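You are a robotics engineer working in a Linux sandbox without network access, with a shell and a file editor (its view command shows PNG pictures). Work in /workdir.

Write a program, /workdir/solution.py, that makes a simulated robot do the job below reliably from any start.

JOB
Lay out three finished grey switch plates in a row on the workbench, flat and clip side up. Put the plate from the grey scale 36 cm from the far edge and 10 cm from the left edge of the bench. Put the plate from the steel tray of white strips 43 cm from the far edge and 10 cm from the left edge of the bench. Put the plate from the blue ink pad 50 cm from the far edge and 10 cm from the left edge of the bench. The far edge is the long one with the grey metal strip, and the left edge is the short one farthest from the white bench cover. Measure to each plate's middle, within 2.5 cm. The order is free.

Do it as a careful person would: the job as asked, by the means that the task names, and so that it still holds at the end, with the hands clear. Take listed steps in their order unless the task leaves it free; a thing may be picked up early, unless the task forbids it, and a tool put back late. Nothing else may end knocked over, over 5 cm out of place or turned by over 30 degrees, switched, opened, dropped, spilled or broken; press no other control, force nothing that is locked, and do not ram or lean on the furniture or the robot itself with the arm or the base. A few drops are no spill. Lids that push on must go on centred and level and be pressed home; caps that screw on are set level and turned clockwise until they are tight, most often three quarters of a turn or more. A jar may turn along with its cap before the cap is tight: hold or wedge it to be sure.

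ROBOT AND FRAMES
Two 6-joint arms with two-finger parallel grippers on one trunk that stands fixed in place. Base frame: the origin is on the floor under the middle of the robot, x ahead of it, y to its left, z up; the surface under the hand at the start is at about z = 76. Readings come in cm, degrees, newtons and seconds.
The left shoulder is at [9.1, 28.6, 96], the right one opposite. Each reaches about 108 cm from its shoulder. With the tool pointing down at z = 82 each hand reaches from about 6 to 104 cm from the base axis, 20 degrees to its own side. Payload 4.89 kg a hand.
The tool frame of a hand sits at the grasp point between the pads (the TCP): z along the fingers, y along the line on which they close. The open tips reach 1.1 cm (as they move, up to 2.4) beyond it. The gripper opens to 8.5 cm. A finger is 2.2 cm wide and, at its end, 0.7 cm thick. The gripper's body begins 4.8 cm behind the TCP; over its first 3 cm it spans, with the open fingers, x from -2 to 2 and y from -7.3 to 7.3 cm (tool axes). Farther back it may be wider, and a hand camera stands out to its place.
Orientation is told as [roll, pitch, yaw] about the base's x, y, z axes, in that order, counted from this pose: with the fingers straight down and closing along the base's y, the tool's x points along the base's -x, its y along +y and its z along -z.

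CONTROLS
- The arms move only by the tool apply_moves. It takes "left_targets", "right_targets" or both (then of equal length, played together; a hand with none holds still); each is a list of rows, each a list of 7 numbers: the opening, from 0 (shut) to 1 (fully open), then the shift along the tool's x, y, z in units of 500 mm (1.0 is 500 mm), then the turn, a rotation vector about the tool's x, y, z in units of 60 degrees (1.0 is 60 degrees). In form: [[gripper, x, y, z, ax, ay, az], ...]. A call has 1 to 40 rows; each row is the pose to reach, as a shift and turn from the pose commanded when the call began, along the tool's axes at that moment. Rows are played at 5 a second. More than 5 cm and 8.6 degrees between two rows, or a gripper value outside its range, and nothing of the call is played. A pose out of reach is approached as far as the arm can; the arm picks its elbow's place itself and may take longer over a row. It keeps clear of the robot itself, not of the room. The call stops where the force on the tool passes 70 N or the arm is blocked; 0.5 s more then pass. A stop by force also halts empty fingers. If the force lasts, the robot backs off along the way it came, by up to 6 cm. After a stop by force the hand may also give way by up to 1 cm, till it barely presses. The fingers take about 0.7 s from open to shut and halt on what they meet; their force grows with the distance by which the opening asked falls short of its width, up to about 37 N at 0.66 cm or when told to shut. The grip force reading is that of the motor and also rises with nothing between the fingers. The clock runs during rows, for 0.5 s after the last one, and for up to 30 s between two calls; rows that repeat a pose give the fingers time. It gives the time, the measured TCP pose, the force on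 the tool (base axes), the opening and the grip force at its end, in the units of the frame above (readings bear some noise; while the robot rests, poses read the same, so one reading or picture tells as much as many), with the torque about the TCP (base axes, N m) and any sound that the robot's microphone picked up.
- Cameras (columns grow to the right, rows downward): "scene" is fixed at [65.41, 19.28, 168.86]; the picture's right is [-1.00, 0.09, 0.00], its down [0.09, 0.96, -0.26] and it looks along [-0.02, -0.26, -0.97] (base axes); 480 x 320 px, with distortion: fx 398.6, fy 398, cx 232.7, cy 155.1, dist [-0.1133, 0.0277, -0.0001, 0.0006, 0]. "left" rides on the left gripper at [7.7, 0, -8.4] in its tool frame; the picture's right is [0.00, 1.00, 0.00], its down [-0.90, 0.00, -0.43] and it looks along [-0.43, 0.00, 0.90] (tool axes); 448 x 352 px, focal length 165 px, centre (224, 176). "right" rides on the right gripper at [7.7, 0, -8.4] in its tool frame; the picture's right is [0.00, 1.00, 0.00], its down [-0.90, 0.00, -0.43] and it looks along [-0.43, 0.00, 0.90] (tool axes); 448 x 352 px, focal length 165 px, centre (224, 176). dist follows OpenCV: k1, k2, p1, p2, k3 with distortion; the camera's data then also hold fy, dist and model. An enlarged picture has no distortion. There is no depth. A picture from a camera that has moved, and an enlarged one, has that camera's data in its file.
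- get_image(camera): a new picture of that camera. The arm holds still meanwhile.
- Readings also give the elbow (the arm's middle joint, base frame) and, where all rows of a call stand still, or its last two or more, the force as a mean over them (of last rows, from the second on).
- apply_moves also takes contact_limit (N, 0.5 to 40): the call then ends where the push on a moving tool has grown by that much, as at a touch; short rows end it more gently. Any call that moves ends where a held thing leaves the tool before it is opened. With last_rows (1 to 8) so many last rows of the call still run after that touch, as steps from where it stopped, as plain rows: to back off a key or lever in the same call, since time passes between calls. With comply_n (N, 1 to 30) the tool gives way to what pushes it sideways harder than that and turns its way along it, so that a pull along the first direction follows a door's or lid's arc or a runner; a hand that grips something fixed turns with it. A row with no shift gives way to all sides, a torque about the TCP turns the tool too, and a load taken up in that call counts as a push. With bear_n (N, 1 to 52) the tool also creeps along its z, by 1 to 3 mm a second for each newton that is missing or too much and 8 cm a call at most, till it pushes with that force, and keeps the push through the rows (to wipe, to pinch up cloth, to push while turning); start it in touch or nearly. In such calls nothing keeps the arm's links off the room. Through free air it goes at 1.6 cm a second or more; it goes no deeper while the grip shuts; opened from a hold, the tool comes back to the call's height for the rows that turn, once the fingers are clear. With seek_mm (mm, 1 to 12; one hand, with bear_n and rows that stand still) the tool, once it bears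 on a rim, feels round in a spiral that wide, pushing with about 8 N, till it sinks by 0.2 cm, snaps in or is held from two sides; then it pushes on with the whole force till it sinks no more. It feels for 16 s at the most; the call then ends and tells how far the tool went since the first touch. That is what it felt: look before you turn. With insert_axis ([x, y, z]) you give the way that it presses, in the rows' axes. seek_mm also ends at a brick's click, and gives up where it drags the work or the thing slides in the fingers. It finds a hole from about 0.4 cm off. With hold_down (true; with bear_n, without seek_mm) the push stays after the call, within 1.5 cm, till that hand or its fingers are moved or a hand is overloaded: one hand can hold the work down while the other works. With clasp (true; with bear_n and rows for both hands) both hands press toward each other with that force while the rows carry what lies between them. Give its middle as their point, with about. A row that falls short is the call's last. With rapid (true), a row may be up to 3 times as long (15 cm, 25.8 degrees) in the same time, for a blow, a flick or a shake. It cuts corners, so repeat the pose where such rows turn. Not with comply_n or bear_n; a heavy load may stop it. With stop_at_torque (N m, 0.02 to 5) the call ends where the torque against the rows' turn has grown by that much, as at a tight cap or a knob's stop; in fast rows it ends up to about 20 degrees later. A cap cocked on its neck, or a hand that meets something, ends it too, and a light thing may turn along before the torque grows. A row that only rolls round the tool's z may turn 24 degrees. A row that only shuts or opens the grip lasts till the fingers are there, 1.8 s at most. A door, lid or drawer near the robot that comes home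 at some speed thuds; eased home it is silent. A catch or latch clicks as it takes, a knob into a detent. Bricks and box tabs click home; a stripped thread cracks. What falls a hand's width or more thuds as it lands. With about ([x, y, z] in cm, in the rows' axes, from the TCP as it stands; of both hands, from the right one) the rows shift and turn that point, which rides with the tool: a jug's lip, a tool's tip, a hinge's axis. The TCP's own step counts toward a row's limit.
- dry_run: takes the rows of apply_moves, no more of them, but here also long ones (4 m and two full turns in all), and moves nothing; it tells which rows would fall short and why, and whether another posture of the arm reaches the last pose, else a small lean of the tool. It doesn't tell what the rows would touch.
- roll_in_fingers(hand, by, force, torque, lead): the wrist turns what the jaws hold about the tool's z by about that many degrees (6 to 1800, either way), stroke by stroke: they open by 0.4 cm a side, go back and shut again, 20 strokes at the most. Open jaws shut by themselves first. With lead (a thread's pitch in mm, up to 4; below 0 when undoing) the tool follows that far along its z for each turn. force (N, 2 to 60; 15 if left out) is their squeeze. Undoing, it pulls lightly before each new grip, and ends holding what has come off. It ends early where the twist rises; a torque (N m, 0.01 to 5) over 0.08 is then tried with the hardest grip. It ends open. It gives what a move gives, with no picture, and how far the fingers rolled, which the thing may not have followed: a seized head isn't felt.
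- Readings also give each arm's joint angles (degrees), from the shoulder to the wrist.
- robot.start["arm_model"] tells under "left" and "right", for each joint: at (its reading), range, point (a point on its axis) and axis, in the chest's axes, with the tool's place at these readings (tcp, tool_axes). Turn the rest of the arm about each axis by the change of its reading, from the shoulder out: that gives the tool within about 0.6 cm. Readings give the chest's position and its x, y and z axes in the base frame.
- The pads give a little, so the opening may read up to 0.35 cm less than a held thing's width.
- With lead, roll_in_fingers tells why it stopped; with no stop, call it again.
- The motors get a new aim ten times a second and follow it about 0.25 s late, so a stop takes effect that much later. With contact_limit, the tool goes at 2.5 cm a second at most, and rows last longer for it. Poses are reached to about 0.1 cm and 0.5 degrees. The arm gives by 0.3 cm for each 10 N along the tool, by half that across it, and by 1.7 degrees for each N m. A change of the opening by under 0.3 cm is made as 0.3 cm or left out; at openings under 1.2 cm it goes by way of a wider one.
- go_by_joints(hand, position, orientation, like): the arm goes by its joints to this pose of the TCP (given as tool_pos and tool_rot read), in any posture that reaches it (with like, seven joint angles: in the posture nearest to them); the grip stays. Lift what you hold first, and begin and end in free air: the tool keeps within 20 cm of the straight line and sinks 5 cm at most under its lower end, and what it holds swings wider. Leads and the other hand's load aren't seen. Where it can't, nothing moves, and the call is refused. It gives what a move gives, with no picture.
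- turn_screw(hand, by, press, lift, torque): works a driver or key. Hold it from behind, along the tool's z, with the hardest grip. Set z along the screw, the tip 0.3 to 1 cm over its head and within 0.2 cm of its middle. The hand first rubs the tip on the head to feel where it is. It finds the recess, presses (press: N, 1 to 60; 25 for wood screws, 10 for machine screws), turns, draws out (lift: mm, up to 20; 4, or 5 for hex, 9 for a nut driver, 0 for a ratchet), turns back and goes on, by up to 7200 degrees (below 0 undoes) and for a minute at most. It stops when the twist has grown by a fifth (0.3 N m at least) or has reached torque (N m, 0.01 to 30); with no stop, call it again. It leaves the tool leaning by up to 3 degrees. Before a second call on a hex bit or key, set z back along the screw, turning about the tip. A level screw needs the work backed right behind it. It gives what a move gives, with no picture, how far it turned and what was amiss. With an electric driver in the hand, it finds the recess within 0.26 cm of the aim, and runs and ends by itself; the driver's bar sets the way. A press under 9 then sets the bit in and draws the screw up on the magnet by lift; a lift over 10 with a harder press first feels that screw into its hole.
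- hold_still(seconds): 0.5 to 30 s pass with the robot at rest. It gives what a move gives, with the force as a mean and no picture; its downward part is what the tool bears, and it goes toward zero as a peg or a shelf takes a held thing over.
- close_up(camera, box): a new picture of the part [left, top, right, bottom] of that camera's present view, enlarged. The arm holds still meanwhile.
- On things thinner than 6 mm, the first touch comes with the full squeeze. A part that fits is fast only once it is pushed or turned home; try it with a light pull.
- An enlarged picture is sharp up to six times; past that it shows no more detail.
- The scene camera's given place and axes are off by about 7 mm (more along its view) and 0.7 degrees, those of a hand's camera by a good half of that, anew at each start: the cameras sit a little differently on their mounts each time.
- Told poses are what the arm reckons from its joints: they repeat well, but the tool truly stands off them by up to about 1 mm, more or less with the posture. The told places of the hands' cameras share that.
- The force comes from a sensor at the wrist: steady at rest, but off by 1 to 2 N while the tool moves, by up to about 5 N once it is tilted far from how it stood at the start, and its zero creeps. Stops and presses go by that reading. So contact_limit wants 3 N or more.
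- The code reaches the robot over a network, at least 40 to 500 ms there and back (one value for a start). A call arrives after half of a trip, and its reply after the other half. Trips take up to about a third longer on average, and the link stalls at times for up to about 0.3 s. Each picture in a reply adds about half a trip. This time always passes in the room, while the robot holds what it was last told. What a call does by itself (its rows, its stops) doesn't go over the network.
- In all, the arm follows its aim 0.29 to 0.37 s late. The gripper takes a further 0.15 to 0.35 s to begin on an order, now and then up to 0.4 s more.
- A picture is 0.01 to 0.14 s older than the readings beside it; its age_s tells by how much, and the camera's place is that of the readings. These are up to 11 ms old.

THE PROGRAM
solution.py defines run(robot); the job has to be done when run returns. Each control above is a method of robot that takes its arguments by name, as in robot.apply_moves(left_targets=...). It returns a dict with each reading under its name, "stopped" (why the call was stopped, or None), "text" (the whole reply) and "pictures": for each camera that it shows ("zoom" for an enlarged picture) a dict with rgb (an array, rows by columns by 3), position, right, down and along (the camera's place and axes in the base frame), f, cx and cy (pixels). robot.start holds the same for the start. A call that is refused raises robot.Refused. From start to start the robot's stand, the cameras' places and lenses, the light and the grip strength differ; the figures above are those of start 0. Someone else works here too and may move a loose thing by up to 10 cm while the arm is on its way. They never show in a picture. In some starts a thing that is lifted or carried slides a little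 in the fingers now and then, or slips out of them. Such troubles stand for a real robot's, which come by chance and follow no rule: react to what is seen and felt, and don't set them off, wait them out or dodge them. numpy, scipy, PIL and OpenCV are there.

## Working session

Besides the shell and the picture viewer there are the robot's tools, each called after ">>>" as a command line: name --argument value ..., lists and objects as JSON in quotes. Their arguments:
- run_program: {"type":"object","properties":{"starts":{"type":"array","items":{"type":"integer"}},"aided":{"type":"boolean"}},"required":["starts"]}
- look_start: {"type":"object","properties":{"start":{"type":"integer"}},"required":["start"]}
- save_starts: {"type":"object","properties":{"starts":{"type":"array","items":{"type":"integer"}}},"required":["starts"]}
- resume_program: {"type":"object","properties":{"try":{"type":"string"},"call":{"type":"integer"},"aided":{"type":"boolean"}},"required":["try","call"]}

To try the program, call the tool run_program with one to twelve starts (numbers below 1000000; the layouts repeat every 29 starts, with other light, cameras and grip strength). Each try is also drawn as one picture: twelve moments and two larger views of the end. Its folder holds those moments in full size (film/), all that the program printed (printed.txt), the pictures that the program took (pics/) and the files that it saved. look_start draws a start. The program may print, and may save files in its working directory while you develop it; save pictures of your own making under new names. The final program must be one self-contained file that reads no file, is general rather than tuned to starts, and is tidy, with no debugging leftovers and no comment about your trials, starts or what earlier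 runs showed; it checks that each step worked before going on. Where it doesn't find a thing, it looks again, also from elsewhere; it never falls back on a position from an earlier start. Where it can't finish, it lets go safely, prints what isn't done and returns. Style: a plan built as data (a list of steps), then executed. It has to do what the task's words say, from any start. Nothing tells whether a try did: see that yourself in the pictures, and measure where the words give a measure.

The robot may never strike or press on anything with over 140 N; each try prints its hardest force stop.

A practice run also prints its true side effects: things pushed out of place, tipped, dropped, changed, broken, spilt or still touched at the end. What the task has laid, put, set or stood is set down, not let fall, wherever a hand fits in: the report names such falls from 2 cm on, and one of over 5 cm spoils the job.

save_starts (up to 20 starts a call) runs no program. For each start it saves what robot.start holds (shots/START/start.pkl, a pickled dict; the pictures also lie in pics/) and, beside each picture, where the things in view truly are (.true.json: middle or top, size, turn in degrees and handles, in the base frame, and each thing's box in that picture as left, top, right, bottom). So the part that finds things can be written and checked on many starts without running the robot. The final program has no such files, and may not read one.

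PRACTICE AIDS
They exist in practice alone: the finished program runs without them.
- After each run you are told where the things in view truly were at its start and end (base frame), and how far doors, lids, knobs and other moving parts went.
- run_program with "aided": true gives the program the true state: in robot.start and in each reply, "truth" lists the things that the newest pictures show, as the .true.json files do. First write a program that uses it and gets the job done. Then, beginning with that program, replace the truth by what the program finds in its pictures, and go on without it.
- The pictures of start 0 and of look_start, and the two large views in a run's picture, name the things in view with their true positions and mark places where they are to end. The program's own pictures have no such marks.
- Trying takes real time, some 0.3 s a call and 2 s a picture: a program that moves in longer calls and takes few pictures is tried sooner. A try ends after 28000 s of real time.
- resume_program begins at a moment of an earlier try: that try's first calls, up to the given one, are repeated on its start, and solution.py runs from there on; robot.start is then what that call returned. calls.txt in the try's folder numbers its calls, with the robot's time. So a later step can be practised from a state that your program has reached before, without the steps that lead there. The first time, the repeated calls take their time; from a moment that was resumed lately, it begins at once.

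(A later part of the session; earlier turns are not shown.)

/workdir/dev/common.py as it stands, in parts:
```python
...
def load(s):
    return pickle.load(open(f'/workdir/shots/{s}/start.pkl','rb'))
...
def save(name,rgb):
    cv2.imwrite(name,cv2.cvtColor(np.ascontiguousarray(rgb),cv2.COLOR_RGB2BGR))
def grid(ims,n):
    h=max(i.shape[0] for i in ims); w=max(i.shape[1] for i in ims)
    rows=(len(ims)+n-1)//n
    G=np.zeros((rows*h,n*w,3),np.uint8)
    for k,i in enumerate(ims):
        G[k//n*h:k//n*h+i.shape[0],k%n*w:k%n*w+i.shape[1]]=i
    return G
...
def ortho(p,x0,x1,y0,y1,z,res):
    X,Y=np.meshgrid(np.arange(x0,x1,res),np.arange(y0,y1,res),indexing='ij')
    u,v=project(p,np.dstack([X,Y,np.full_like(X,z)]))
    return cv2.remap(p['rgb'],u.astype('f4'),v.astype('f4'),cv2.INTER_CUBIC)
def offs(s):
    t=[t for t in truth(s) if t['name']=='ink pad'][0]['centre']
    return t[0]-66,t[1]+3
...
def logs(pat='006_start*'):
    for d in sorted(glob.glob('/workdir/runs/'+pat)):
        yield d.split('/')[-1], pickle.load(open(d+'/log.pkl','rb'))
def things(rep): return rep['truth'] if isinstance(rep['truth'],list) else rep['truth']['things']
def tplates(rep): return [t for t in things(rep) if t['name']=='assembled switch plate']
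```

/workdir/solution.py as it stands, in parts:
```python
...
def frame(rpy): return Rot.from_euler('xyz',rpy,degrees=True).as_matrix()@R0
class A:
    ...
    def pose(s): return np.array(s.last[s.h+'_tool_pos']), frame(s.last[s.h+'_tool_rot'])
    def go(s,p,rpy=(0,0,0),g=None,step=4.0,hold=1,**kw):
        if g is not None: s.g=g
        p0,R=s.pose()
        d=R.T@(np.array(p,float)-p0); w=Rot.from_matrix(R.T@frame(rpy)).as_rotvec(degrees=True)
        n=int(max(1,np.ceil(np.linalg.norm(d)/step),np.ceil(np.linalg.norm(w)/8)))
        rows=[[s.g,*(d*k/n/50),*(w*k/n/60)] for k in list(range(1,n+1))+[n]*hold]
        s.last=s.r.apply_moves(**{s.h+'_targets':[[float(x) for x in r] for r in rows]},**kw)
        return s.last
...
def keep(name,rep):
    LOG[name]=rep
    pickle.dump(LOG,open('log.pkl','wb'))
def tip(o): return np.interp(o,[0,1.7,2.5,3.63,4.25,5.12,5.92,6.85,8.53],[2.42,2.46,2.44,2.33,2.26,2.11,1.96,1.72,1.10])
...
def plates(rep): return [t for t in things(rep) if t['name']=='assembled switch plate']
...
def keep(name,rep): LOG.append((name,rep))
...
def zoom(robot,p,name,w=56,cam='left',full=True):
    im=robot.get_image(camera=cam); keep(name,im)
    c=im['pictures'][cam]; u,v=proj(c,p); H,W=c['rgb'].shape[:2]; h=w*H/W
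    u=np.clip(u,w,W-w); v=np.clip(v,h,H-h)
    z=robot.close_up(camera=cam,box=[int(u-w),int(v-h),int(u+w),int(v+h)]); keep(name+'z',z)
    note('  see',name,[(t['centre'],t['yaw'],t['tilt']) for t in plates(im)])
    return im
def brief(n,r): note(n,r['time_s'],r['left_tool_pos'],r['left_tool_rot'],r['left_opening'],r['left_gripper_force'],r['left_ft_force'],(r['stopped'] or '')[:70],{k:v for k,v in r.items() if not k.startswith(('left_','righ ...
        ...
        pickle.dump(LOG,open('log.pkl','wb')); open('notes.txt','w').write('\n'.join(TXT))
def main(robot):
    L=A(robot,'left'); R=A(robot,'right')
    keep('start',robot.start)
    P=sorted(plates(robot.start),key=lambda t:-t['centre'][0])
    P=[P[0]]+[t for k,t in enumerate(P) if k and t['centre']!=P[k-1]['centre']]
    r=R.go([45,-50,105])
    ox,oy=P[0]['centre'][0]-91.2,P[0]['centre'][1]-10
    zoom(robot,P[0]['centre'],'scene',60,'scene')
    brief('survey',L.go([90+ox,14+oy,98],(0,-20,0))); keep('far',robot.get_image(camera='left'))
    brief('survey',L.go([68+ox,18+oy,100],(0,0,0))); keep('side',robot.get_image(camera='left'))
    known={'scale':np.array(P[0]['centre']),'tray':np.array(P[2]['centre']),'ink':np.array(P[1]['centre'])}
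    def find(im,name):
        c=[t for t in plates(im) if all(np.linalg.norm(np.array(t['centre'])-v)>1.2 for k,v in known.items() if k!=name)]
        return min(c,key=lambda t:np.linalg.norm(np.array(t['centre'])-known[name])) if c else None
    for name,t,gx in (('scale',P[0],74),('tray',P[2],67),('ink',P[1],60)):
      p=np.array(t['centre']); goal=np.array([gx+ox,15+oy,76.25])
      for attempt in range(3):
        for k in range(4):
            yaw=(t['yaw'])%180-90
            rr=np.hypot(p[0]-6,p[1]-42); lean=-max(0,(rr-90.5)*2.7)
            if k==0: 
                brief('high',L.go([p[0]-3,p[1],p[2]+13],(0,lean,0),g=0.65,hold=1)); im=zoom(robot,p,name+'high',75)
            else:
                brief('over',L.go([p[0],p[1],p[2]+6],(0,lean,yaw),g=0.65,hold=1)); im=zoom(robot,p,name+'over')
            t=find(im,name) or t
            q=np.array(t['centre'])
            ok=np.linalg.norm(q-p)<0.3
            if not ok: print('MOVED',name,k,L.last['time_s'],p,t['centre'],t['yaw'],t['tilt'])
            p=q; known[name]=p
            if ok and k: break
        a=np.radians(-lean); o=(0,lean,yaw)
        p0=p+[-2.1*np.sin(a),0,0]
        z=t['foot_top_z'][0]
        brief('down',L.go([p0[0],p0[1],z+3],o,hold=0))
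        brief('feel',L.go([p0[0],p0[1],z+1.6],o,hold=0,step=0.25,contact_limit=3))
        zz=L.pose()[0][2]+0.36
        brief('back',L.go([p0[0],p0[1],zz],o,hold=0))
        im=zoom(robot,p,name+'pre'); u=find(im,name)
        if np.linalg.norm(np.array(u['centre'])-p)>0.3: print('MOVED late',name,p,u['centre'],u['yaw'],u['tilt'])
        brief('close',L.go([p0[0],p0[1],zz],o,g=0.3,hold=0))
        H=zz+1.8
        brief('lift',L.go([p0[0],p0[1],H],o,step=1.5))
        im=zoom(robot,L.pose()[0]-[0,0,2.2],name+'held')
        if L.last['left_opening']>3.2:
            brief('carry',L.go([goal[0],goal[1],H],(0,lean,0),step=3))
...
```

View /workdir/dev/b.png

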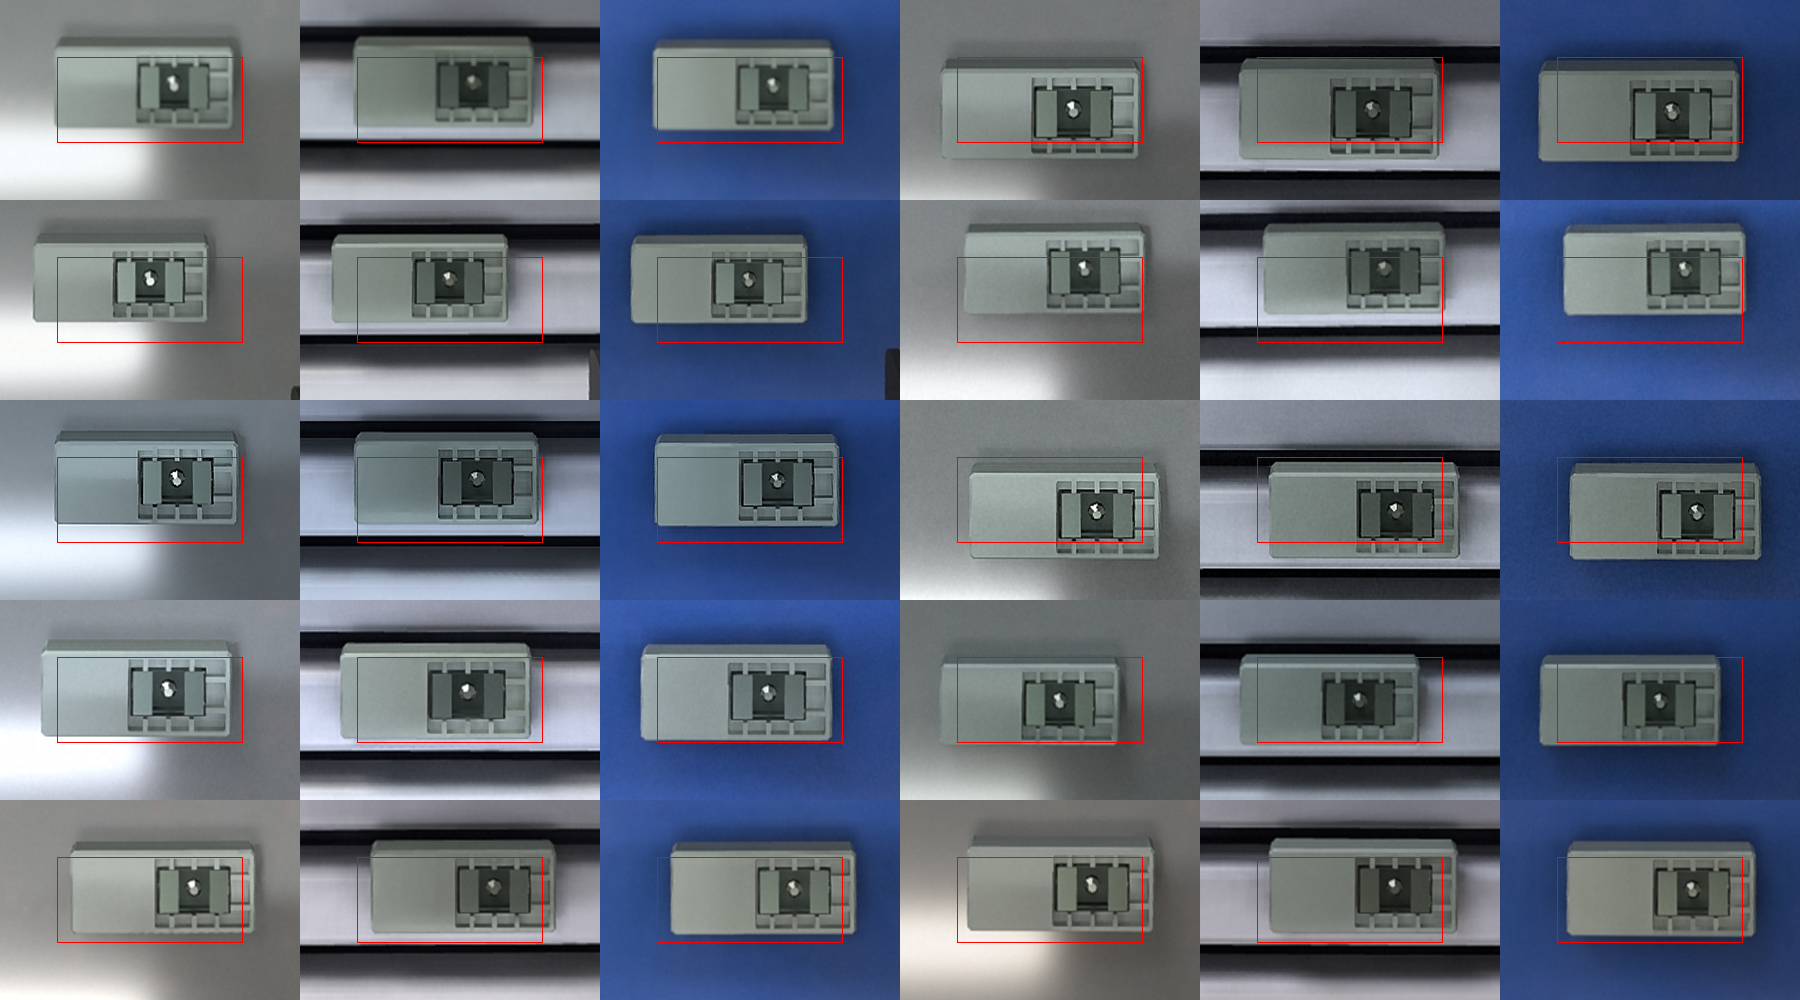

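```bash
cd /workdir; cp solution.py dev/collect2.py; python3 - <<'EOF'
s=open('dev/collect2.py').read()
s=s[:s.index('def main(robot):')]+'''
def main(robot):
    L=A(robot,'left'); R=A(robot,'right')
    P=sorted(plates(robot.start),key=lambda t:-t['centre'][0])
    R.go([45,-50,105])
    ox,oy=P[0]['centre'][0]-91.2,P[0]['centre'][1]-10
    p=np.array([69.6+ox,-3+oy,77.6])
    for k,o in enumerate(((0,0,-45),(0,0,45),(0,25,0),(0,-20,0))):
        L.go(p-7*frame(o)[:,2],o,g=0.65); zoom(robot,p,f'cal{k}')
    L.go(p+[0,0,4]); L.go([p[0],p[1],79.8]); L.go([p[0],p[1],79.8],g=0.3,hold=0); L.go([p[0],p[1],81.5])
    g=np.array([67+ox,13+oy,76])
    L.go([g[0],g[1],81.5]); L.go([g[0],g[1],79.2]); L.go([g[0],g[1],78],step=0.25,contact_limit=3); L.go(L.pose()[0],g=0.65,hold=0); L.go([g[0],g[1],83])
    def see(name):
        L.go([g[0],g[1],83]); im=zoom(robot,g,name)
        t=min(plates(im),key=lambda t:np.linalg.norm(t['centre']-g)); print(name,t['centre'],t['yaw'],t['tilt'],t['size'],t['foot_top_z'])
        for k,o in enumerate(((0,0,50),(0,0,-80))):
            L.go([g[0],g[1],83],o); zoom(robot,g,name+f'y{k}')
        L.go([g[0]-3,g[1],90]); zoom(robot,g,name+'high',75)
        L.go([g[0],g[1],83])
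        return t
    def corner(o,op,side): 
        F=frame(o); return F@np.array([1.1*side,0,tip(op)])
    def turn(t,a0,a1,s,h):
        c=np.array([t['centre'][0]-s,t['centre'][1],76.0]); o=(0,a0,0)
        tcp=c+[0,0,h]-corner(o,3.7,1)
        L.go(tcp+[0,0,3],o,g=0.6); brief('dn',L.go(tcp,o,step=0.3,contact_limit=3)); brief('cl',L.go(tcp,o,g=0.3,hold=0))
        L.go(tcp+[0,0,2.5],o); zoom(robot,g,'turnheld')
        o=(0,a1,0); tcp=g-corner(o,3.7,-1)
        brief('tn',L.go(tcp+[0,0,2.2],o)); brief('st',L.go(tcp-[0,0,0.4],o,step=0.25,contact_limit=3)); zoom(robot,g,'turnset')
        keep('turnscene',robot.get_image(camera='scene'))
        q=L.pose()[0]; L.go(q,o,g=0.6,hold=2); L.go(q+[0,0,4],o)
    t=see('flat')
    for k in range(4):
        if t['foot_top_z'][1]-t['foot_top_z'][0]<1: turn(t,-40,50,0.5,0.05)
        else: turn(t,-25,35,0.0,0.4)
        t=see(f'state{k}')
'''
open('solution.py','w').write(s)
EOF
```

```text
(no output)
```

>>> run_program --starts '[9,16]' --aided true

```text
start 9: the program ran to its end; ended at 223 s after 139 calls; force stops 0; side effects: ink pad was pushed out of place; picture: runs/007_start9/film.png
truly, at the start (base frame, cm): assembled switch plate middle [91.2, 10.0, 78.0], turned 90.0 degrees; workbench top [80.0, -73.0, 76.0], turned 90.0 degrees; assembled switch plate middle [69.6, -3.0, 77.6], turned 90.0 degrees; assembled switch plate middle [41.0, 5.0, 77.8], turned 90.0 degrees; white plastic strip middle [48.8, 2.8, 77.0], turned 180.0 degrees; white plastic strip middle [46.4, 2.5, 77.0], turned 180.0 degrees; ink pad middle [66.0, -3.0, 76.8], turned 90.0 degrees; white plastic strip middle [44.0, 2.8, 77.0], turned 180.0 degrees; white plastic strip middle [41.6, 2.5, 77.0], turned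 180.0 degrees; white plastic strip middle [39.2, 2.8, 77.0], turned 180.0 degrees; fitted contact clip middle [41.0, 5.6, 77.9], turned 90.0 degrees; white plastic strip middle [36.8, 2.5, 77.0], turned 180.0 degrees; steel tray middle [41.0, 5.0, 77.2], turned 180.0 degrees; metal scoop middle [40.0, -45.0, 78.1], turned 90.0 degrees; white plastic strip middle [34.4, 2.8, 77.0], turned 180.0 degrees; fitted contact clip middle [91.2, 10.6, 78.1], turned 90.0 degrees
truly, at the end (base frame, cm): assembled switch plate middle [91.2, 10.0, 78.0], turned 90.0 degrees; assembled switch plate middle [65.3, 17.9, 76.2], turned 101.0 degrees; assembled switch plate middle [41.0, 5.0, 77.8], turned 90.0 degrees; ink pad middle [64.7, 10.3, 76.8], turned 101.0 degrees; fitted contact clip middle [65.2, 18.5, 76.3], turned 101.0 degrees; white plastic strip middle [48.8, 2.8, 77.0], turned 180.0 degrees; white plastic strip middle [46.4, 2.5, 77.0], turned 180.0 degrees; fitted contact clip middle [91.2, 10.6, 78.1], turned 90.0 degrees; white plastic strip middle [44.0, 2.8, 77.0], turned 180.0 degrees; digital scale middle [93.0, 10.0, 76.9], turned 90.0 degrees; fitted contact clip middle [41.0, 5.6, 77.9], turned 90.0 degrees; steel tray middle [41.0, 5.0, 77.2], turned 180.0 degrees; white plastic strip middle [41.6, 2.5, 77.0], turned 180.0 degrees; metal scoop middle [40.0, -45.0, 78.1], turned 90.0 degrees; hand brush middle [37.5, -70.4, 79.9], turned 90.0 degrees; white plastic strip middle [39.2, 2.8, 77.0], turned 180.0 degrees
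flat [69.3, -0.9, 77.6] 90.0 0 [3.7, 1.7, 0.5] [77.4, 77.9]
state0 [65.7, 13.8, 76.2] 94.0 0 [3.7, 1.7, 0.5] [76.0, 76.5]
state1 [65.6, 15.0, 76.2] 97.0 0 [3.7, 1.7, 0.5] [76.0, 76.5]
state2 [65.5, 16.1, 76.2] 98.0 0 [3.7, 1.7, 0.5] [76.0, 76.5]
state3 [65.3, 17.9, 76.2] 101.0 0 [3.7, 1.7, 0.5] [76.0, 76.5]

start 16: the program ran to its end; ended at 176 s after 139 calls; force stops 0; side effects: done tipped; picture: runs/007_start16/film.png
truly, at the start (base frame, cm): assembled switch plate middle [86.2, 5.0, 78.0], turned 90.0 degrees; assembled switch plate middle [64.6, -8.0, 77.6], turned 90.0 degrees; assembled switch plate middle [36.0, 0.0, 77.8], turned 90.0 degrees; red plastic bag middle [82.9, -32.2, 77.4]; fitted contact clip middle [64.6, -7.4, 77.7], turned 90.0 degrees; ink pad middle [61.0, -8.0, 76.8], turned 90.0 degrees; small parts tin middle [89.5, -29.9, 76.7], turned 148.0 degrees; pliers handle middle [91.0, -37.8, 76.6], turned to 0.0 degrees (shut 0.0, open 17.0); bag of contact clips middle [82.6, -51.1, 76.5]; plastic sprue middle [97.7, -30.5, 76.3], turned 169.0 degrees; digital scale middle [88.0, 5.0, 76.9], turned 90.0 degrees; amber tape roll middle [91.8, -51.6, 77.1], turned 108.0 degrees; digital scale tare button middle [96.6, 10.5, 77.9], slid to -0.0 (shut 0.0, open 0.2); white plastic strip middle [43.8, -2.2, 77.0], turned 180.0 degrees; white plastic strip middle [41.4, -2.5, 77.0], turned 180.0 degrees; moulded switch plate middle [69.9, -65.5, 76.2], turned -56.0 degrees
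truly, at the end (base frame, cm): assembled switch plate middle [86.2, 5.0, 78.0], turned 90.0 degrees; workbench top [75.0, -78.0, 76.0], turned 90.0 degrees; assembled switch plate middle [60.9, 8.0, 76.8], turned 90.0 degrees; assembled switch plate middle [36.0, 0.0, 77.8], turned 90.0 degrees; ink pad middle [61.0, -8.0, 76.8], turned 90.0 degrees; white plastic strip middle [43.8, -2.2, 77.0], turned 180.0 degrees; white plastic strip middle [41.4, -2.5, 77.0], turned 180.0 degrees; white plastic strip middle [39.0, -2.2, 77.0], turned 180.0 degrees; digital scale middle [88.0, 5.0, 76.9], turned 90.0 degrees; steel tray middle [36.0, 0.0, 77.2], turned 180.0 degrees; white plastic strip middle [36.6, -2.5, 77.0], turned 180.0 degrees; metal scoop middle [35.0, -50.0, 78.1], turned 90.0 degrees; white plastic strip middle [34.2, -2.2, 77.0], turned 180.0 degrees; white plastic strip middle [31.8, -2.5, 77.0], turned 180.0 degrees; hand brush middle [32.5, -75.4, 79.9], turned 90.0 degrees; white plastic strip middle [29.4, -2.2, 77.0], turned 180.0 degrees
truly, parts that move: pliers handle turns from 0 (shut) to 17 (open) degrees: 0 at the start, 0 to 0 on the way, 0 at the end; digital scale tare button slides from 0 (shut) to 2 (open) mm: -0 at the start, -0 to -0 on the way, -0 at the end
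flat [62.1, 8.1, 76.2] 90.0 0 [3.7, 1.7, 0.5] [76.0, 76.5]
state0 [61.3, 8.2, 76.2] 90.0 180 [3.7, 1.7, 0.5] [76.0, 76.5]
state1 [60.8, 7.9, 76.8] 90.0 90 [3.7, 1.7, 0.5] [76.0, 77.7]
state2 [61.1, 8.1, 76.2] 91.0 0 [3.7, 1.7, 0.5] [76.0, 76.5]
state3 [60.9, 8.0, 76.8] 90.0 90 [3.7, 1.7, 0.5] [76.0, 77.7]
```

```bash
cd /workdir/dev; sed -n 8,22p ../runs/007_start9/calls.txt | tr '\n' ';'; python3 -c "
from common import *
L=dict(logs('007_start*'))
for name,r in L['007_start9']:
    if not name.endswith('z'): print(name,r.get('time_s'),[(t['name'][:5],t['centre'],t['yaw']) for t in things(r) if t['name']=='ink pad' or (t['name'].startswith('assem') and 55<t['centre'][0]<80)])
    if name=='state0': break
D=dict(L['007_start16'][::-1]); E=dict(L['007_start9'][::-1])
ims=[list(D[k]['pictures'].values())[0]['rgb'] for k in ('state0z','state0y0z','state1z','state1y0z','state1y1z','state3z','turnheldz','turnsetz','turnscene')]+[list(E[k]['pictures'].values())[0]['rgb'] for k in ('cal0','cal3','flat')]
save('b.png',cv2.resize(grid(ims,4),None,fx=0.8,fy=0.8,interpolation=cv2.INTER_AREA))
"; head -20 ../runs/007_start9/notes.txt | cut -c1-150 | grep -v see
```

```text
8 15.2 s apply_moves;9 15.6 s get_image;10 16.2 s close_up;11 19.0 s apply_moves;12 19.5 s get_image;13 20.2 s close_up;14 22.4 s apply_moves;15 23.9 s apply_moves;16 26.0 s apply_moves;17 27.5 s apply_moves;18 29.4 s apply_moves;19 30.9 s apply_moves;20 33.0 s apply_moves;21 35.0 s apply_moves;22 36.8 s apply_moves;cal0 None [('assem', [69.6, -3.0, 77.6], 90.0), ('ink p', [66.0, -3.0, 76.8], 90.0)]
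cal1 None [('assem', [69.6, -3.0, 77.6], 90.0), ('ink p', [66.0, -3.0, 76.8], 90.0)]
cal2 None [('assem', [69.6, -3.0, 77.6], 90.0), ('ink p', [66.0, -3.0, 76.8], 90.0)]
cal3 None [('assem', [69.6, -3.0, 77.6], 90.0), ('ink p', [66.0, -3.0, 76.8], 90.0)]
flat None [('assem', [69.3, -0.9, 77.6], 90.0), ('ink p', [66.0, -3.0, 76.8], 90.0)]
flaty0 None [('assem', [69.3, -0.9, 77.6], 90.0), ('ink p', [66.0, -3.0, 76.8], 90.0)]
flaty1 None [('assem', [69.3, -0.9, 77.6], 90.0), ('ink p', [66.0, -3.0, 76.8], 90.0)]
flathigh None [('assem', [69.3, -0.9, 77.6], 90.0), ('ink p', [66.0, -3.0, 76.8], 90.0)]
turnheld None [('assem', [69.4, -0.8, 77.7], 90.0), ('ink p', [66.1, -3.0, 76.8], 90.0)]
turnset None [('assem', [66.2, 13.0, 78.5], 90.0), ('ink p', [63.7, 6.0, 76.8], 94.0)]
turnscene None [('assem', [66.2, 13.0, 78.5], 90.0), ('ink p', [63.7, 6.0, 76.8], 94.0)]
state0 None [('assem', [65.7, 13.8, 76.2], 94.0), ('ink p', [63.7, 6.0, 76.8], 94.0)]
dn 61.1 [68.2, -0.92, 79.66] [0.1, -40.0, 0.0] 5.12 0.8 [0.1, -0.3, -1.1] stopped in row 9 (left hand): the force on the tool changed by as much {}
cl 63.1 [68.1, -0.98, 79.8] [0.0, -41.0, 0.1] 3.67 22.6 [-1.8, 1.6, 23.2]  {}
tn 69.7 [68.05, 12.97, 80.46] [0.2, 50.0, 0.3] 3.67 22.6 [2.1, 0.4, 1.2]  {}
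st 71.9 [68.11, 13.03, 79.74] [0.2, 49.9, 0.3] 3.67 23.0 [2.3, 1.0, 2.7] stopped in row 6 (left hand): the force on the tool changed by as much {}
dn 102.7 [64.54, 13.76, 79.67] [0.0, -40.0, 0.1] 5.12 0.5 [-0.3, -0.1, -0.8] stopped in row 10 (left hand): the force on the tool changed by as muc {}
cl 104.8 [64.61, 13.64, 79.78] [-1.8, -41.2, 1.1] 2.83 4.2 [-2.1, -4.7, 24.2]  {}
```

View /workdir/dev/b.png

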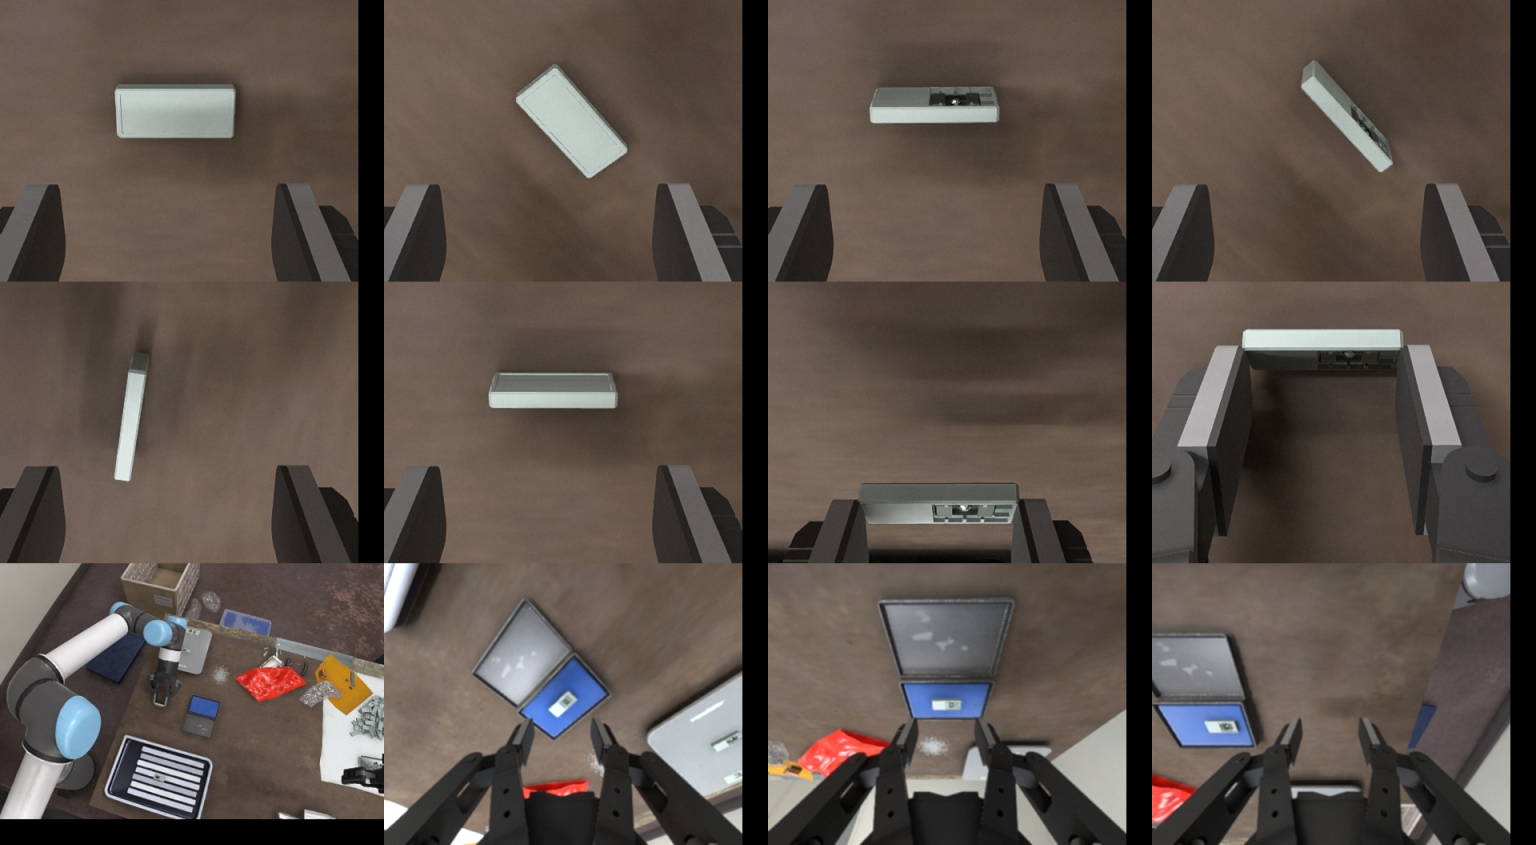

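```bash
cd /workdir/dev; python3 -c "
from common import *
from scipy.optimize import minimize
ims=[]
for n,L in logs():
    D=dict(L[::-1])
    for k in ('scale','tray','ink'):
        p=D[k+'overz']['pictures']['zoom']
        t=min(tplates(D[k+'over']),key=lambda t:np.linalg.norm(t['centre']-p['position']-16*p['along']))
        c=t['centre']; ims.append(ortho(p,c[0]-2,c[0]+2,c[1]-3,c[1]+3,t['foot_top_z'][1],0.02))
ref=ims[17]  # start 4 ink
g=lambda i: np.log(i.astype('f4').mean(2)+10)
R=g(ref); m=np.zeros(R.shape,'u1'); 
x0,x1,y0,y1=70,262,72,160
acc=[]
for i in ims:
    G=g(i); r=cv2.matchTemplate(G,R[80:155,120:255],cv2.TM_CCOEFF_NORMED); _,v,_,l=cv2.minMaxLoc(r)
    W=np.array([[1,0,l[0]],[0,1,l[1]]],'f4'); cc,W=cv2.findTransformECC(R[80:155,120:255].copy(),G,W,cv2.MOTION_AFFINE)
    W[:,2]-=W[:,:2]@[120,80]
    acc.append(cv2.warpAffine(i,W,(300,200),flags=cv2.WARP_INVERSE_MAP|cv2.INTER_LINEAR))
M=np.mean(acc,0).astype('u1'); big=cv2.resize(M[50:180,50:280],None,fx=5,fy=5,interpolation=cv2.INTER_CUBIC)
for x in range(50,280,20): cv2.putText(big,str(x),((x-50)*5,15),0,0.5,(255,255,0),1); cv2.line(big,((x-50)*5,18),((x-50)*5,40),(255,255,0))
for y in range(60,180,10): cv2.putText(big,str(y),(0,(y-50)*5),0,0.5,(255,255,0),1); cv2.line(big,(30,(y-50)*5),(60,(y-50)*5),(255,255,0))
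save('b.png',big)
G=M.mean(2); print(G[118,66:266:3].round().astype(int)); print(G[62:166:2,196].round().astype(int)); print(G[62:166:2,168].round().astype(int)); print(G[62:166:2,110].round().astype(int))
"
```

```text
[118 120 139 142 141 140 140 140 139 138 138 138 137 136 135 135 134 134
 133 132 132 131 131 130 130 129 129 129 129 128 116  46  93 106 105 105
 104 104  98  45  49  53  40 113 123  45  54  54  54  71  95  94  93  92
  92  95  42 120 116 118 115 110 106 119 116  72  72]
[ 66  88  88  87  86 107 143 139 135 134 133 134 133 133 137 129  61  49
  51  52  36  95 202 200 200 140 124 131 128  42  41  44  44  44  38  34
  49  44  40  50  97 127 126 127 130 131 130 133 132 110 111 114]
[ 68  88  88  88  87 107 144 139 134 134 106 109 110 107  44  40  92 104
 102 102 103 103 104 104 104 104 105 105 105 105 106 106 107 107 108 108
 109 113  83  97 110 105 104 104  87  72  97 137 134 117 123 127]
[ 71  89  88  89  88 110 148 144 141 141 141 141 141 141 141 141 140 140
 140 140 139 139 138 138 137 137 136 136 135 135 134 134 134 134 134 134
 134 135 135 136 136 137 137 139 140 140 141 143 138 129 137 142]
```

View /workdir/dev/b.png

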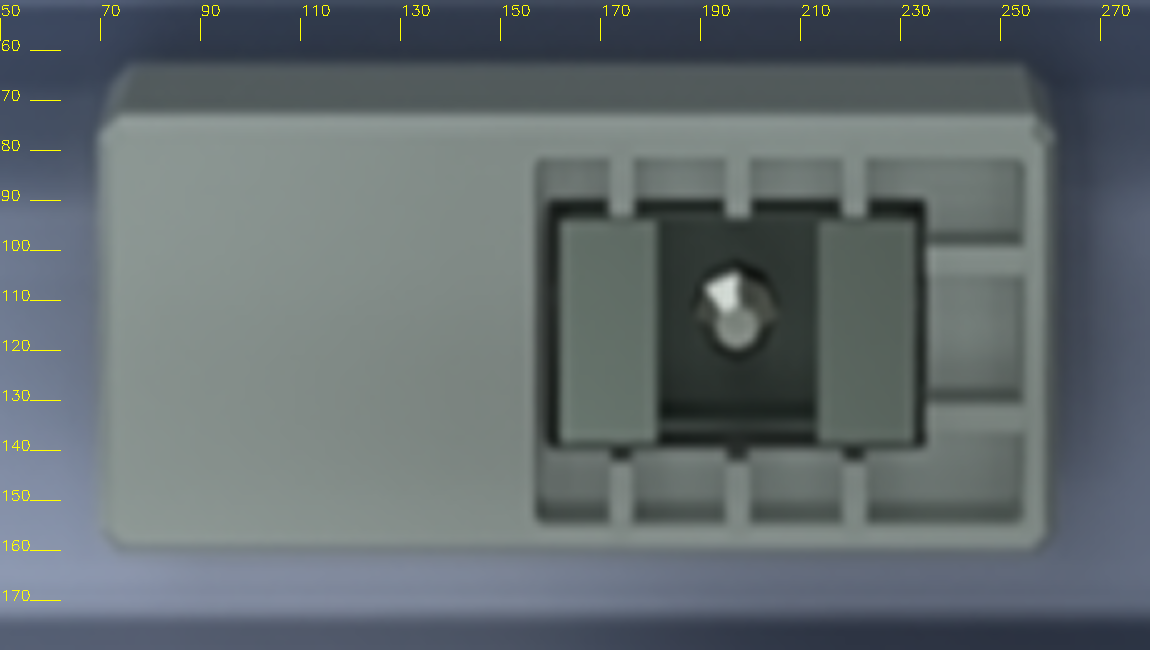

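```bash
cd /workdir/dev; cat > vision.py <<'EOF'
from dataclasses import dataclass

import cv2
import numpy as np
from scipy import ndimage, optimize
from scipy.spatial.transform import Rotation

BENCH_Z = 76.0
LENGTH, WIDTH, THICKNESS = 3.7, 1.7, 0.5
# A plate's clip side as nested rectangles: from, to (along it), half width, brightness.
CLIP_SIDE = [
    (-0.16, 1.76, 0.71, 0.85),
    (-0.11, 1.37, 0.49, 0.33),
    (-0.06, 0.32, 0.44, 0.78),
    (0.95, 1.33, 0.44, 0.72),
    (0.54, 0.73, 0.10, 1.00),
]
UP = np.array([0.0, 0.0, 1.0])


@dataclass
class Plate:
    """Middle of a plate's upper face, heading of its long side, and which side is up."""
    top: np.ndarray
    heading: float = 90.0
    side: str = "clip"

    @property
    def height(self):
        return WIDTH if self.side == "edge" else THICKNESS


def direction(degrees):
    return np.array([np.cos(np.radians(degrees)), np.sin(np.radians(degrees)), 0.0])


def fold(degrees):
    """The same line's angle between -90 and 90 degrees."""
    return (degrees + 90.0) % 180.0 - 90.0


def apart(a, b):
    return float(np.hypot(a[0] - b[0], a[1] - b[1]))


def project(pic, points):
    rel = np.asarray(points, float) - pic["position"]
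    depth = np.maximum(rel @ pic["along"], 1e-3)
    x, y = rel @ pic["right"] / depth, rel @ pic["down"] / depth
    if pic.get("dist") is not None:
        k1, k2, p1, p2, k3 = pic["dist"]
        r = np.minimum(x * x + y * y, 1.5)
        gain = 1 + k1 * r + k2 * r ** 2 + k3 * r ** 3
        x, y = (x * gain + 2 * p1 * x * y + p2 * (r + 2 * x * x),
                y * gain + 2 * p2 * x * y + p1 * (r + 2 * y * y))
    return pic["cx"] + pic["f"] * x, pic["cy"] + pic.get("fy", pic["f"]) * y


def pixels_per_cm(pic, point):
    return pic["f"] / max((point - pic["position"]) @ pic["along"], 1.0)


def along_ray(pic, point, z):
    """Where the camera's ray through a point meets the height z."""
    ray = point - pic["position"]
    return pic["position"] + ray * (z - pic["position"][2]) / ray[2]


def level_grid(centre, heading, half_along, half_across, step):
    along, across = (step * np.arange(-round(half / step), round(half / step) + 1)
                     for half in (half_along, half_across))
    return (centre + along[:, None, None] * direction(heading)
            + across[None, :, None] * direction(heading + 90))


def sample(pic, grid, blur=0.0):
    """Colours at a grid of points, blurred by so many cm, and which of them are in view."""
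    rgb = pic["rgb"].astype(np.float32)
    if blur:
        rgb = cv2.GaussianBlur(rgb, (0, 0), blur * min(pixels_per_cm(pic, grid.mean((0, 1))), 60))
    u, v = (np.clip(c, -9, 9999).astype(np.float32) for c in project(pic, grid))
    last_row = min(rgb.shape[0] - 1, pic.get("fingers_row", np.inf))
    in_view = (u >= 0) & (u <= rgb.shape[1] - 1) & (v >= 0) & (v <= last_row)
    return cv2.remap(rgb, u, v, cv2.INTER_LINEAR, borderMode=cv2.BORDER_REPLICATE), in_view


def tints(rgb):
    """Green and yellow tint of each pixel; shade hardly changes them."""
    r, g, b = np.moveaxis(np.log(rgb + 25.0), -1, 0)
    return g - 0.6 * r - 0.4 * b - 0.3 * np.maximum(b - r - 0.3, 0), g - b


def find_blobs(pic, centre, radius, step=0.2):
    """Plate-sized patches that are greener than all four sides round them, strongest first."""
    grid = level_grid(centre, 0, radius, radius, step)
    rgb, in_view = sample(pic, grid, step / 2)
    green = tints(rgb)[0]
    window = level_grid(np.zeros(3), 0, 3.4, 3.4, step)
    headings = np.arange(0, 180, 15)
    scores = []
    for heading in headings:
        u, v = window @ direction(heading), window @ direction(heading + 90)
        areas = [(abs(u) < 1.7) & (abs(v) < 0.7)]
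        for sign in (-1, 1):
            areas.append((abs(u - 2.7 * sign) < 0.5) & (abs(v) < 1.0))
            areas.append((abs(v - 1.7 * sign) < 0.5) & (abs(u) < 1.7))
        means = [cv2.filter2D(green, -1, (area / area.sum()).astype(np.float32)) for area in areas]
        scores.append(means[0] - np.max(means[1:], 0))
    best = np.max(scores, 0) * in_view
    peaks = np.argwhere((best > 0.008) & (best == ndimage.maximum_filter(best, round(2.5 / step))))
    turn = np.argmax(scores, 0)
    return [Plate(grid[i, j], float(headings[turn[i, j]]))
            for i, j in sorted(peaks, key=lambda peak: -best[tuple(peak)])], sorted(best[tuple(peaks.T)])[::-1]


def fit_clip_side(pic, guess):
    """Match the clip side's pattern near a guess. Gives the plate, its distance read from its
    size, and the correlation reached."""
    step = 0.04
    face = level_grid(np.zeros(3), 0, LENGTH / 2 - 0.1, WIDTH / 2 - 0.08, step)
    u, v = face[..., 0], face[..., 1]
    drawn = np.ones(u.shape)
    for start, end, half, brightness in CLIP_SIDE:
        cover = (np.clip(((end - start) / 2 - abs(u - (start + end) / 2)) / step + 0.5, 0, 1)
                 * np.clip((half - abs(v)) / step + 0.5, 0, 1))
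        drawn += cover * (brightness - drawn)
    scale = pixels_per_cm(pic, guess.top)
    blur = 0.06
    pattern = ndimage.gaussian_filter(drawn, np.hypot(blur, 1.0 / scale) / step).astype(np.float32)
    grey = cv2.GaussianBlur(pic["rgb"].astype(np.float32).mean(2), (0, 0), blur * scale)

    def view(top, heading, half=None):
        points = top + u[..., None] * direction(heading) + v[..., None] * direction(heading + 90) \
            if half is None else level_grid(top, heading, *half, step)
        return cv2.remap(grey, *(c.astype(np.float32) for c in project(pic, points)),
                         cv2.INTER_LINEAR, borderMode=cv2.BORDER_REPLICATE)

    def unpack(x):
        top = guess.top + [x[0], x[1], 0]
        return along_ray(pic, top, top[2] + 4 * x[2]), 40 * x[3]

    def misfit(x):
        return -cv2.matchTemplate(view(*unpack(x)), pattern, cv2.TM_CCOEFF_NORMED)[0, 0]

    starts = []
    for heading in guess.heading + np.add.outer([0, 180], [-12, 0, 12]).ravel():
        match = cv2.matchTemplate(view(guess.top, heading, (2.6, 1.5)), pattern, cv2.TM_CCOEFF_NORMED)
        i, j = (np.unravel_index(match.argmax(), match.shape) - (np.array(match.shape) - 1) / 2) * step
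        shift = i * direction(heading) + j * direction(heading + 90)
        starts.append((match.max(), [shift[0], shift[1], 0.0, heading / 40]))
    x = np.array(max(starts)[1])
    fit = optimize.minimize(misfit, x, method="Nelder-Mead", options={
        "initial_simplex": np.vstack([x, x + 0.1 * np.eye(4)]), "xatol": 2e-3, "fatol": 1e-4, "maxfev": 400})
    return Plate(*unpack(fit.x)), -fit.fun


def outline(pic, guess):
    """Middle, heading, length and width of the green patch at a guess, at the guess's height."""
    step = 0.05
    grid = level_grid(guess.top, 0, 3.6, 3.6, step)
    green = tints(sample(pic, grid, 0.06)[0])[0]
    offset = np.linalg.norm(grid - guess.top, axis=-1)
    level = (np.percentile(green[offset < 1.6], 80) + np.median(green[offset > 2.6])) / 2
    labels, count = ndimage.label(ndimage.binary_opening(green > level, iterations=2))
    votes = np.bincount(labels[offset < 1.0], minlength=count + 1)[1:]
    if not votes.any():
        return None
    points = grid[labels == votes.argmax() + 1][:, :2]
    (x, y), (a, b), heading = cv2.minAreaRect(points.astype(np.float32))
    fill = len(points) * step ** 2 / ((a + step) * (b + step))
    return np.array([x, y, guess.top[2]]), heading + 90 * (b > a), max(a, b) + step, min(a, b) + step, fill


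def find_edge(pic, inner, outward, half_length):
    """The bench's edge beyond a point on it: the straight line where its tint ends."""
    step, best = 0.2, (0.0, None, None)
    for heading in outward + np.arange(-12, 12.1, 0.5):
        grid = level_grid(inner + 22 * direction(heading), heading, 22, half_length, step)[:, ::2]
        rgb, in_view = sample(pic, grid, step / 2)
        green, yellow = tints(rgb)
        tint = 4 * green + yellow
        kernel = np.r_[np.ones(4), 0, -np.ones(4)] / 4
        drop = np.clip(ndimage.correlate1d(tint, kernel, axis=0), -0.3, 0.6)
        usable = ndimage.minimum_filter1d(in_view, 9, axis=0)
        score = (drop * usable).sum(1) / np.maximum(usable.sum(1), 0.5 * usable.shape[1])
        if score.max() > best[0]:
            best = (score.max(), grid[score.argmax()].mean(0), heading)
    return best
EOF
cat > t_scene.py <<'EOF'
from common import *
import vision as V, time
def feats(p,b):
    g=V.level_grid(b.top,0,5,5,0.2); rgb,ok=V.sample(p,g,0.1)
    rel=g-b.top; u,v=rel@V.direction(b.heading),rel@V.direction(b.heading+90); r=np.hypot(u,v)
    near=((abs(u)>2.4)|(abs(v)>1.4))&(abs(u)<3.6)&(abs(v)<2.4); ring=(r>2.6)&(r<5)
    lg=np.log(rgb+25); blue=np.median((lg[...,2]-lg[...,0])[near]); blue2=np.median((lg[...,2]-lg[...,0])[ring]); cy=np.median((lg[...,2]-lg[...,1])[near])
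    lum=lg.mean(2); tex=np.median(abs(lum-cv2.GaussianBlur(lum,(0,0),4))[ring])
    return np.round([blue,cy,blue2,tex,np.median(rgb.mean(2)[ring])],3)
rows={'scale':[],'ink':[],'tray':[],'x':[]}
for s in range(40):
    p=load(s)['pictures']['scene']; ox,oy=offs(s); t=time.time()
    B,S=V.find_blobs(p,np.array([68,0,78.]),45)
    T={'scale':(91.2+ox,10+oy),'ink':(69.6+ox,-3+oy),'tray':(41+ox,5+oy)}
    for k,(b,sc) in enumerate(zip(B,S)):
        n=[n for n in T if V.apart(T[n],b.top)<2.8]
        rows[n[0] if n else 'x'].append([s,k,sc,b.top[0]-ox,b.top[1]-oy,b.heading,*feats(p,b)])
print(time.time()-t)
np.set_printoptions(precision=3,suppress=True,linewidth=150)
for n,r in rows.items():
    r=np.array(r); print(n,len(r),len(set(r[:,0]))); print(r.min(0)); print(r.max(0))
x=np.array(rows['x']); pickle.dump(rows,open('rows.pkl','wb'))
print(x[np.argsort(-x[:,2])][:14])
EOF
python3 t_scene.py
```

```text
0.8308751583099365
scale 40 40
[  0.      2.      0.024  89.4     8.8    75.     -0.257  -0.148  -0.256   0.003 117.874]
[ 39.     26.      0.04   93.6    12.4   105.      0.079   0.046   0.079   0.009 216.122]
ink 40 40
[ 0.     0.     0.097 68.2   -4.    75.     0.556  0.323  0.412  0.042 56.667]
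[ 39.      4.      0.195  71.4    -0.8    90.      0.882   0.513   0.737   0.062 127.193]
tray 46 40
[  0.      1.      0.008  38.4     3.4    75.     -0.178  -0.082  -0.175   0.185 144.217]
[ 39.    258.      0.062  43.4     7.2   120.      0.152   0.103   0.14    0.309 245.463]
x 5754 40
[  0.      0.      0.008  23.    -45.      0.     -1.534  -0.831  -1.312   0.007  14.323]
[ 39.    374.      0.257 118.     50.    165.      0.619   0.44    0.57    0.382 234.784]
[[  4.      0.      0.257  85.    -31.    135.     -1.16   -0.13   -1.121   0.056 107.474]
 [  6.      0.      0.243  85.4   -28.8   135.     -1.073  -0.108  -1.017   0.062 101.935]
 [ 15.      0.      0.242  87.2   -23.4    60.     -0.995  -0.102  -0.999   0.088 134.398]
 [ 36.      0.      0.191  87.4   -23.2    45.     -1.122  -0.14   -1.094   0.081 125.604]
 [  4.      1.      0.181  86.    -23.2    45.     -1.085  -0.108  -1.158   0.076 121.733]
 [ 12.      0.      0.176 101.8   -45.      0.     -1.151  -0.831  -1.009   0.026 125.135]
 [ 11.      0.      0.176  86.8   -25.     45.     -1.098  -0.139  -1.102   0.088  98.446]
 [ 32.      0.      0.167  85.    -30.     90.     -1.005  -0.13   -0.879   0.048 120.413]
 [  6.      2.      0.166  86.2   -21.2    45.     -0.99   -0.099  -1.1     0.079 112.725]
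 [  0.      0.      0.166  84.    -26.8   150.     -1.229  -0.175  -1.091   0.053 126.108]
 [ 31.      1.      0.166  87.    -21.4    45.     -0.937  -0.096  -0.988   0.072 139.144]
 [ 35.      0.      0.165  85.4   -30.8    90.     -1.066  -0.167  -0.965   0.052 114.508]
 [ 12.      1.      0.164  96.6   -43.     30.     -0.547  -0.312  -0.326   0.026 105.013]
 [ 22.      1.      0.162  85.2   -25.8   150.     -1.088  -0.124  -0.968   0.045 135.151]]
```

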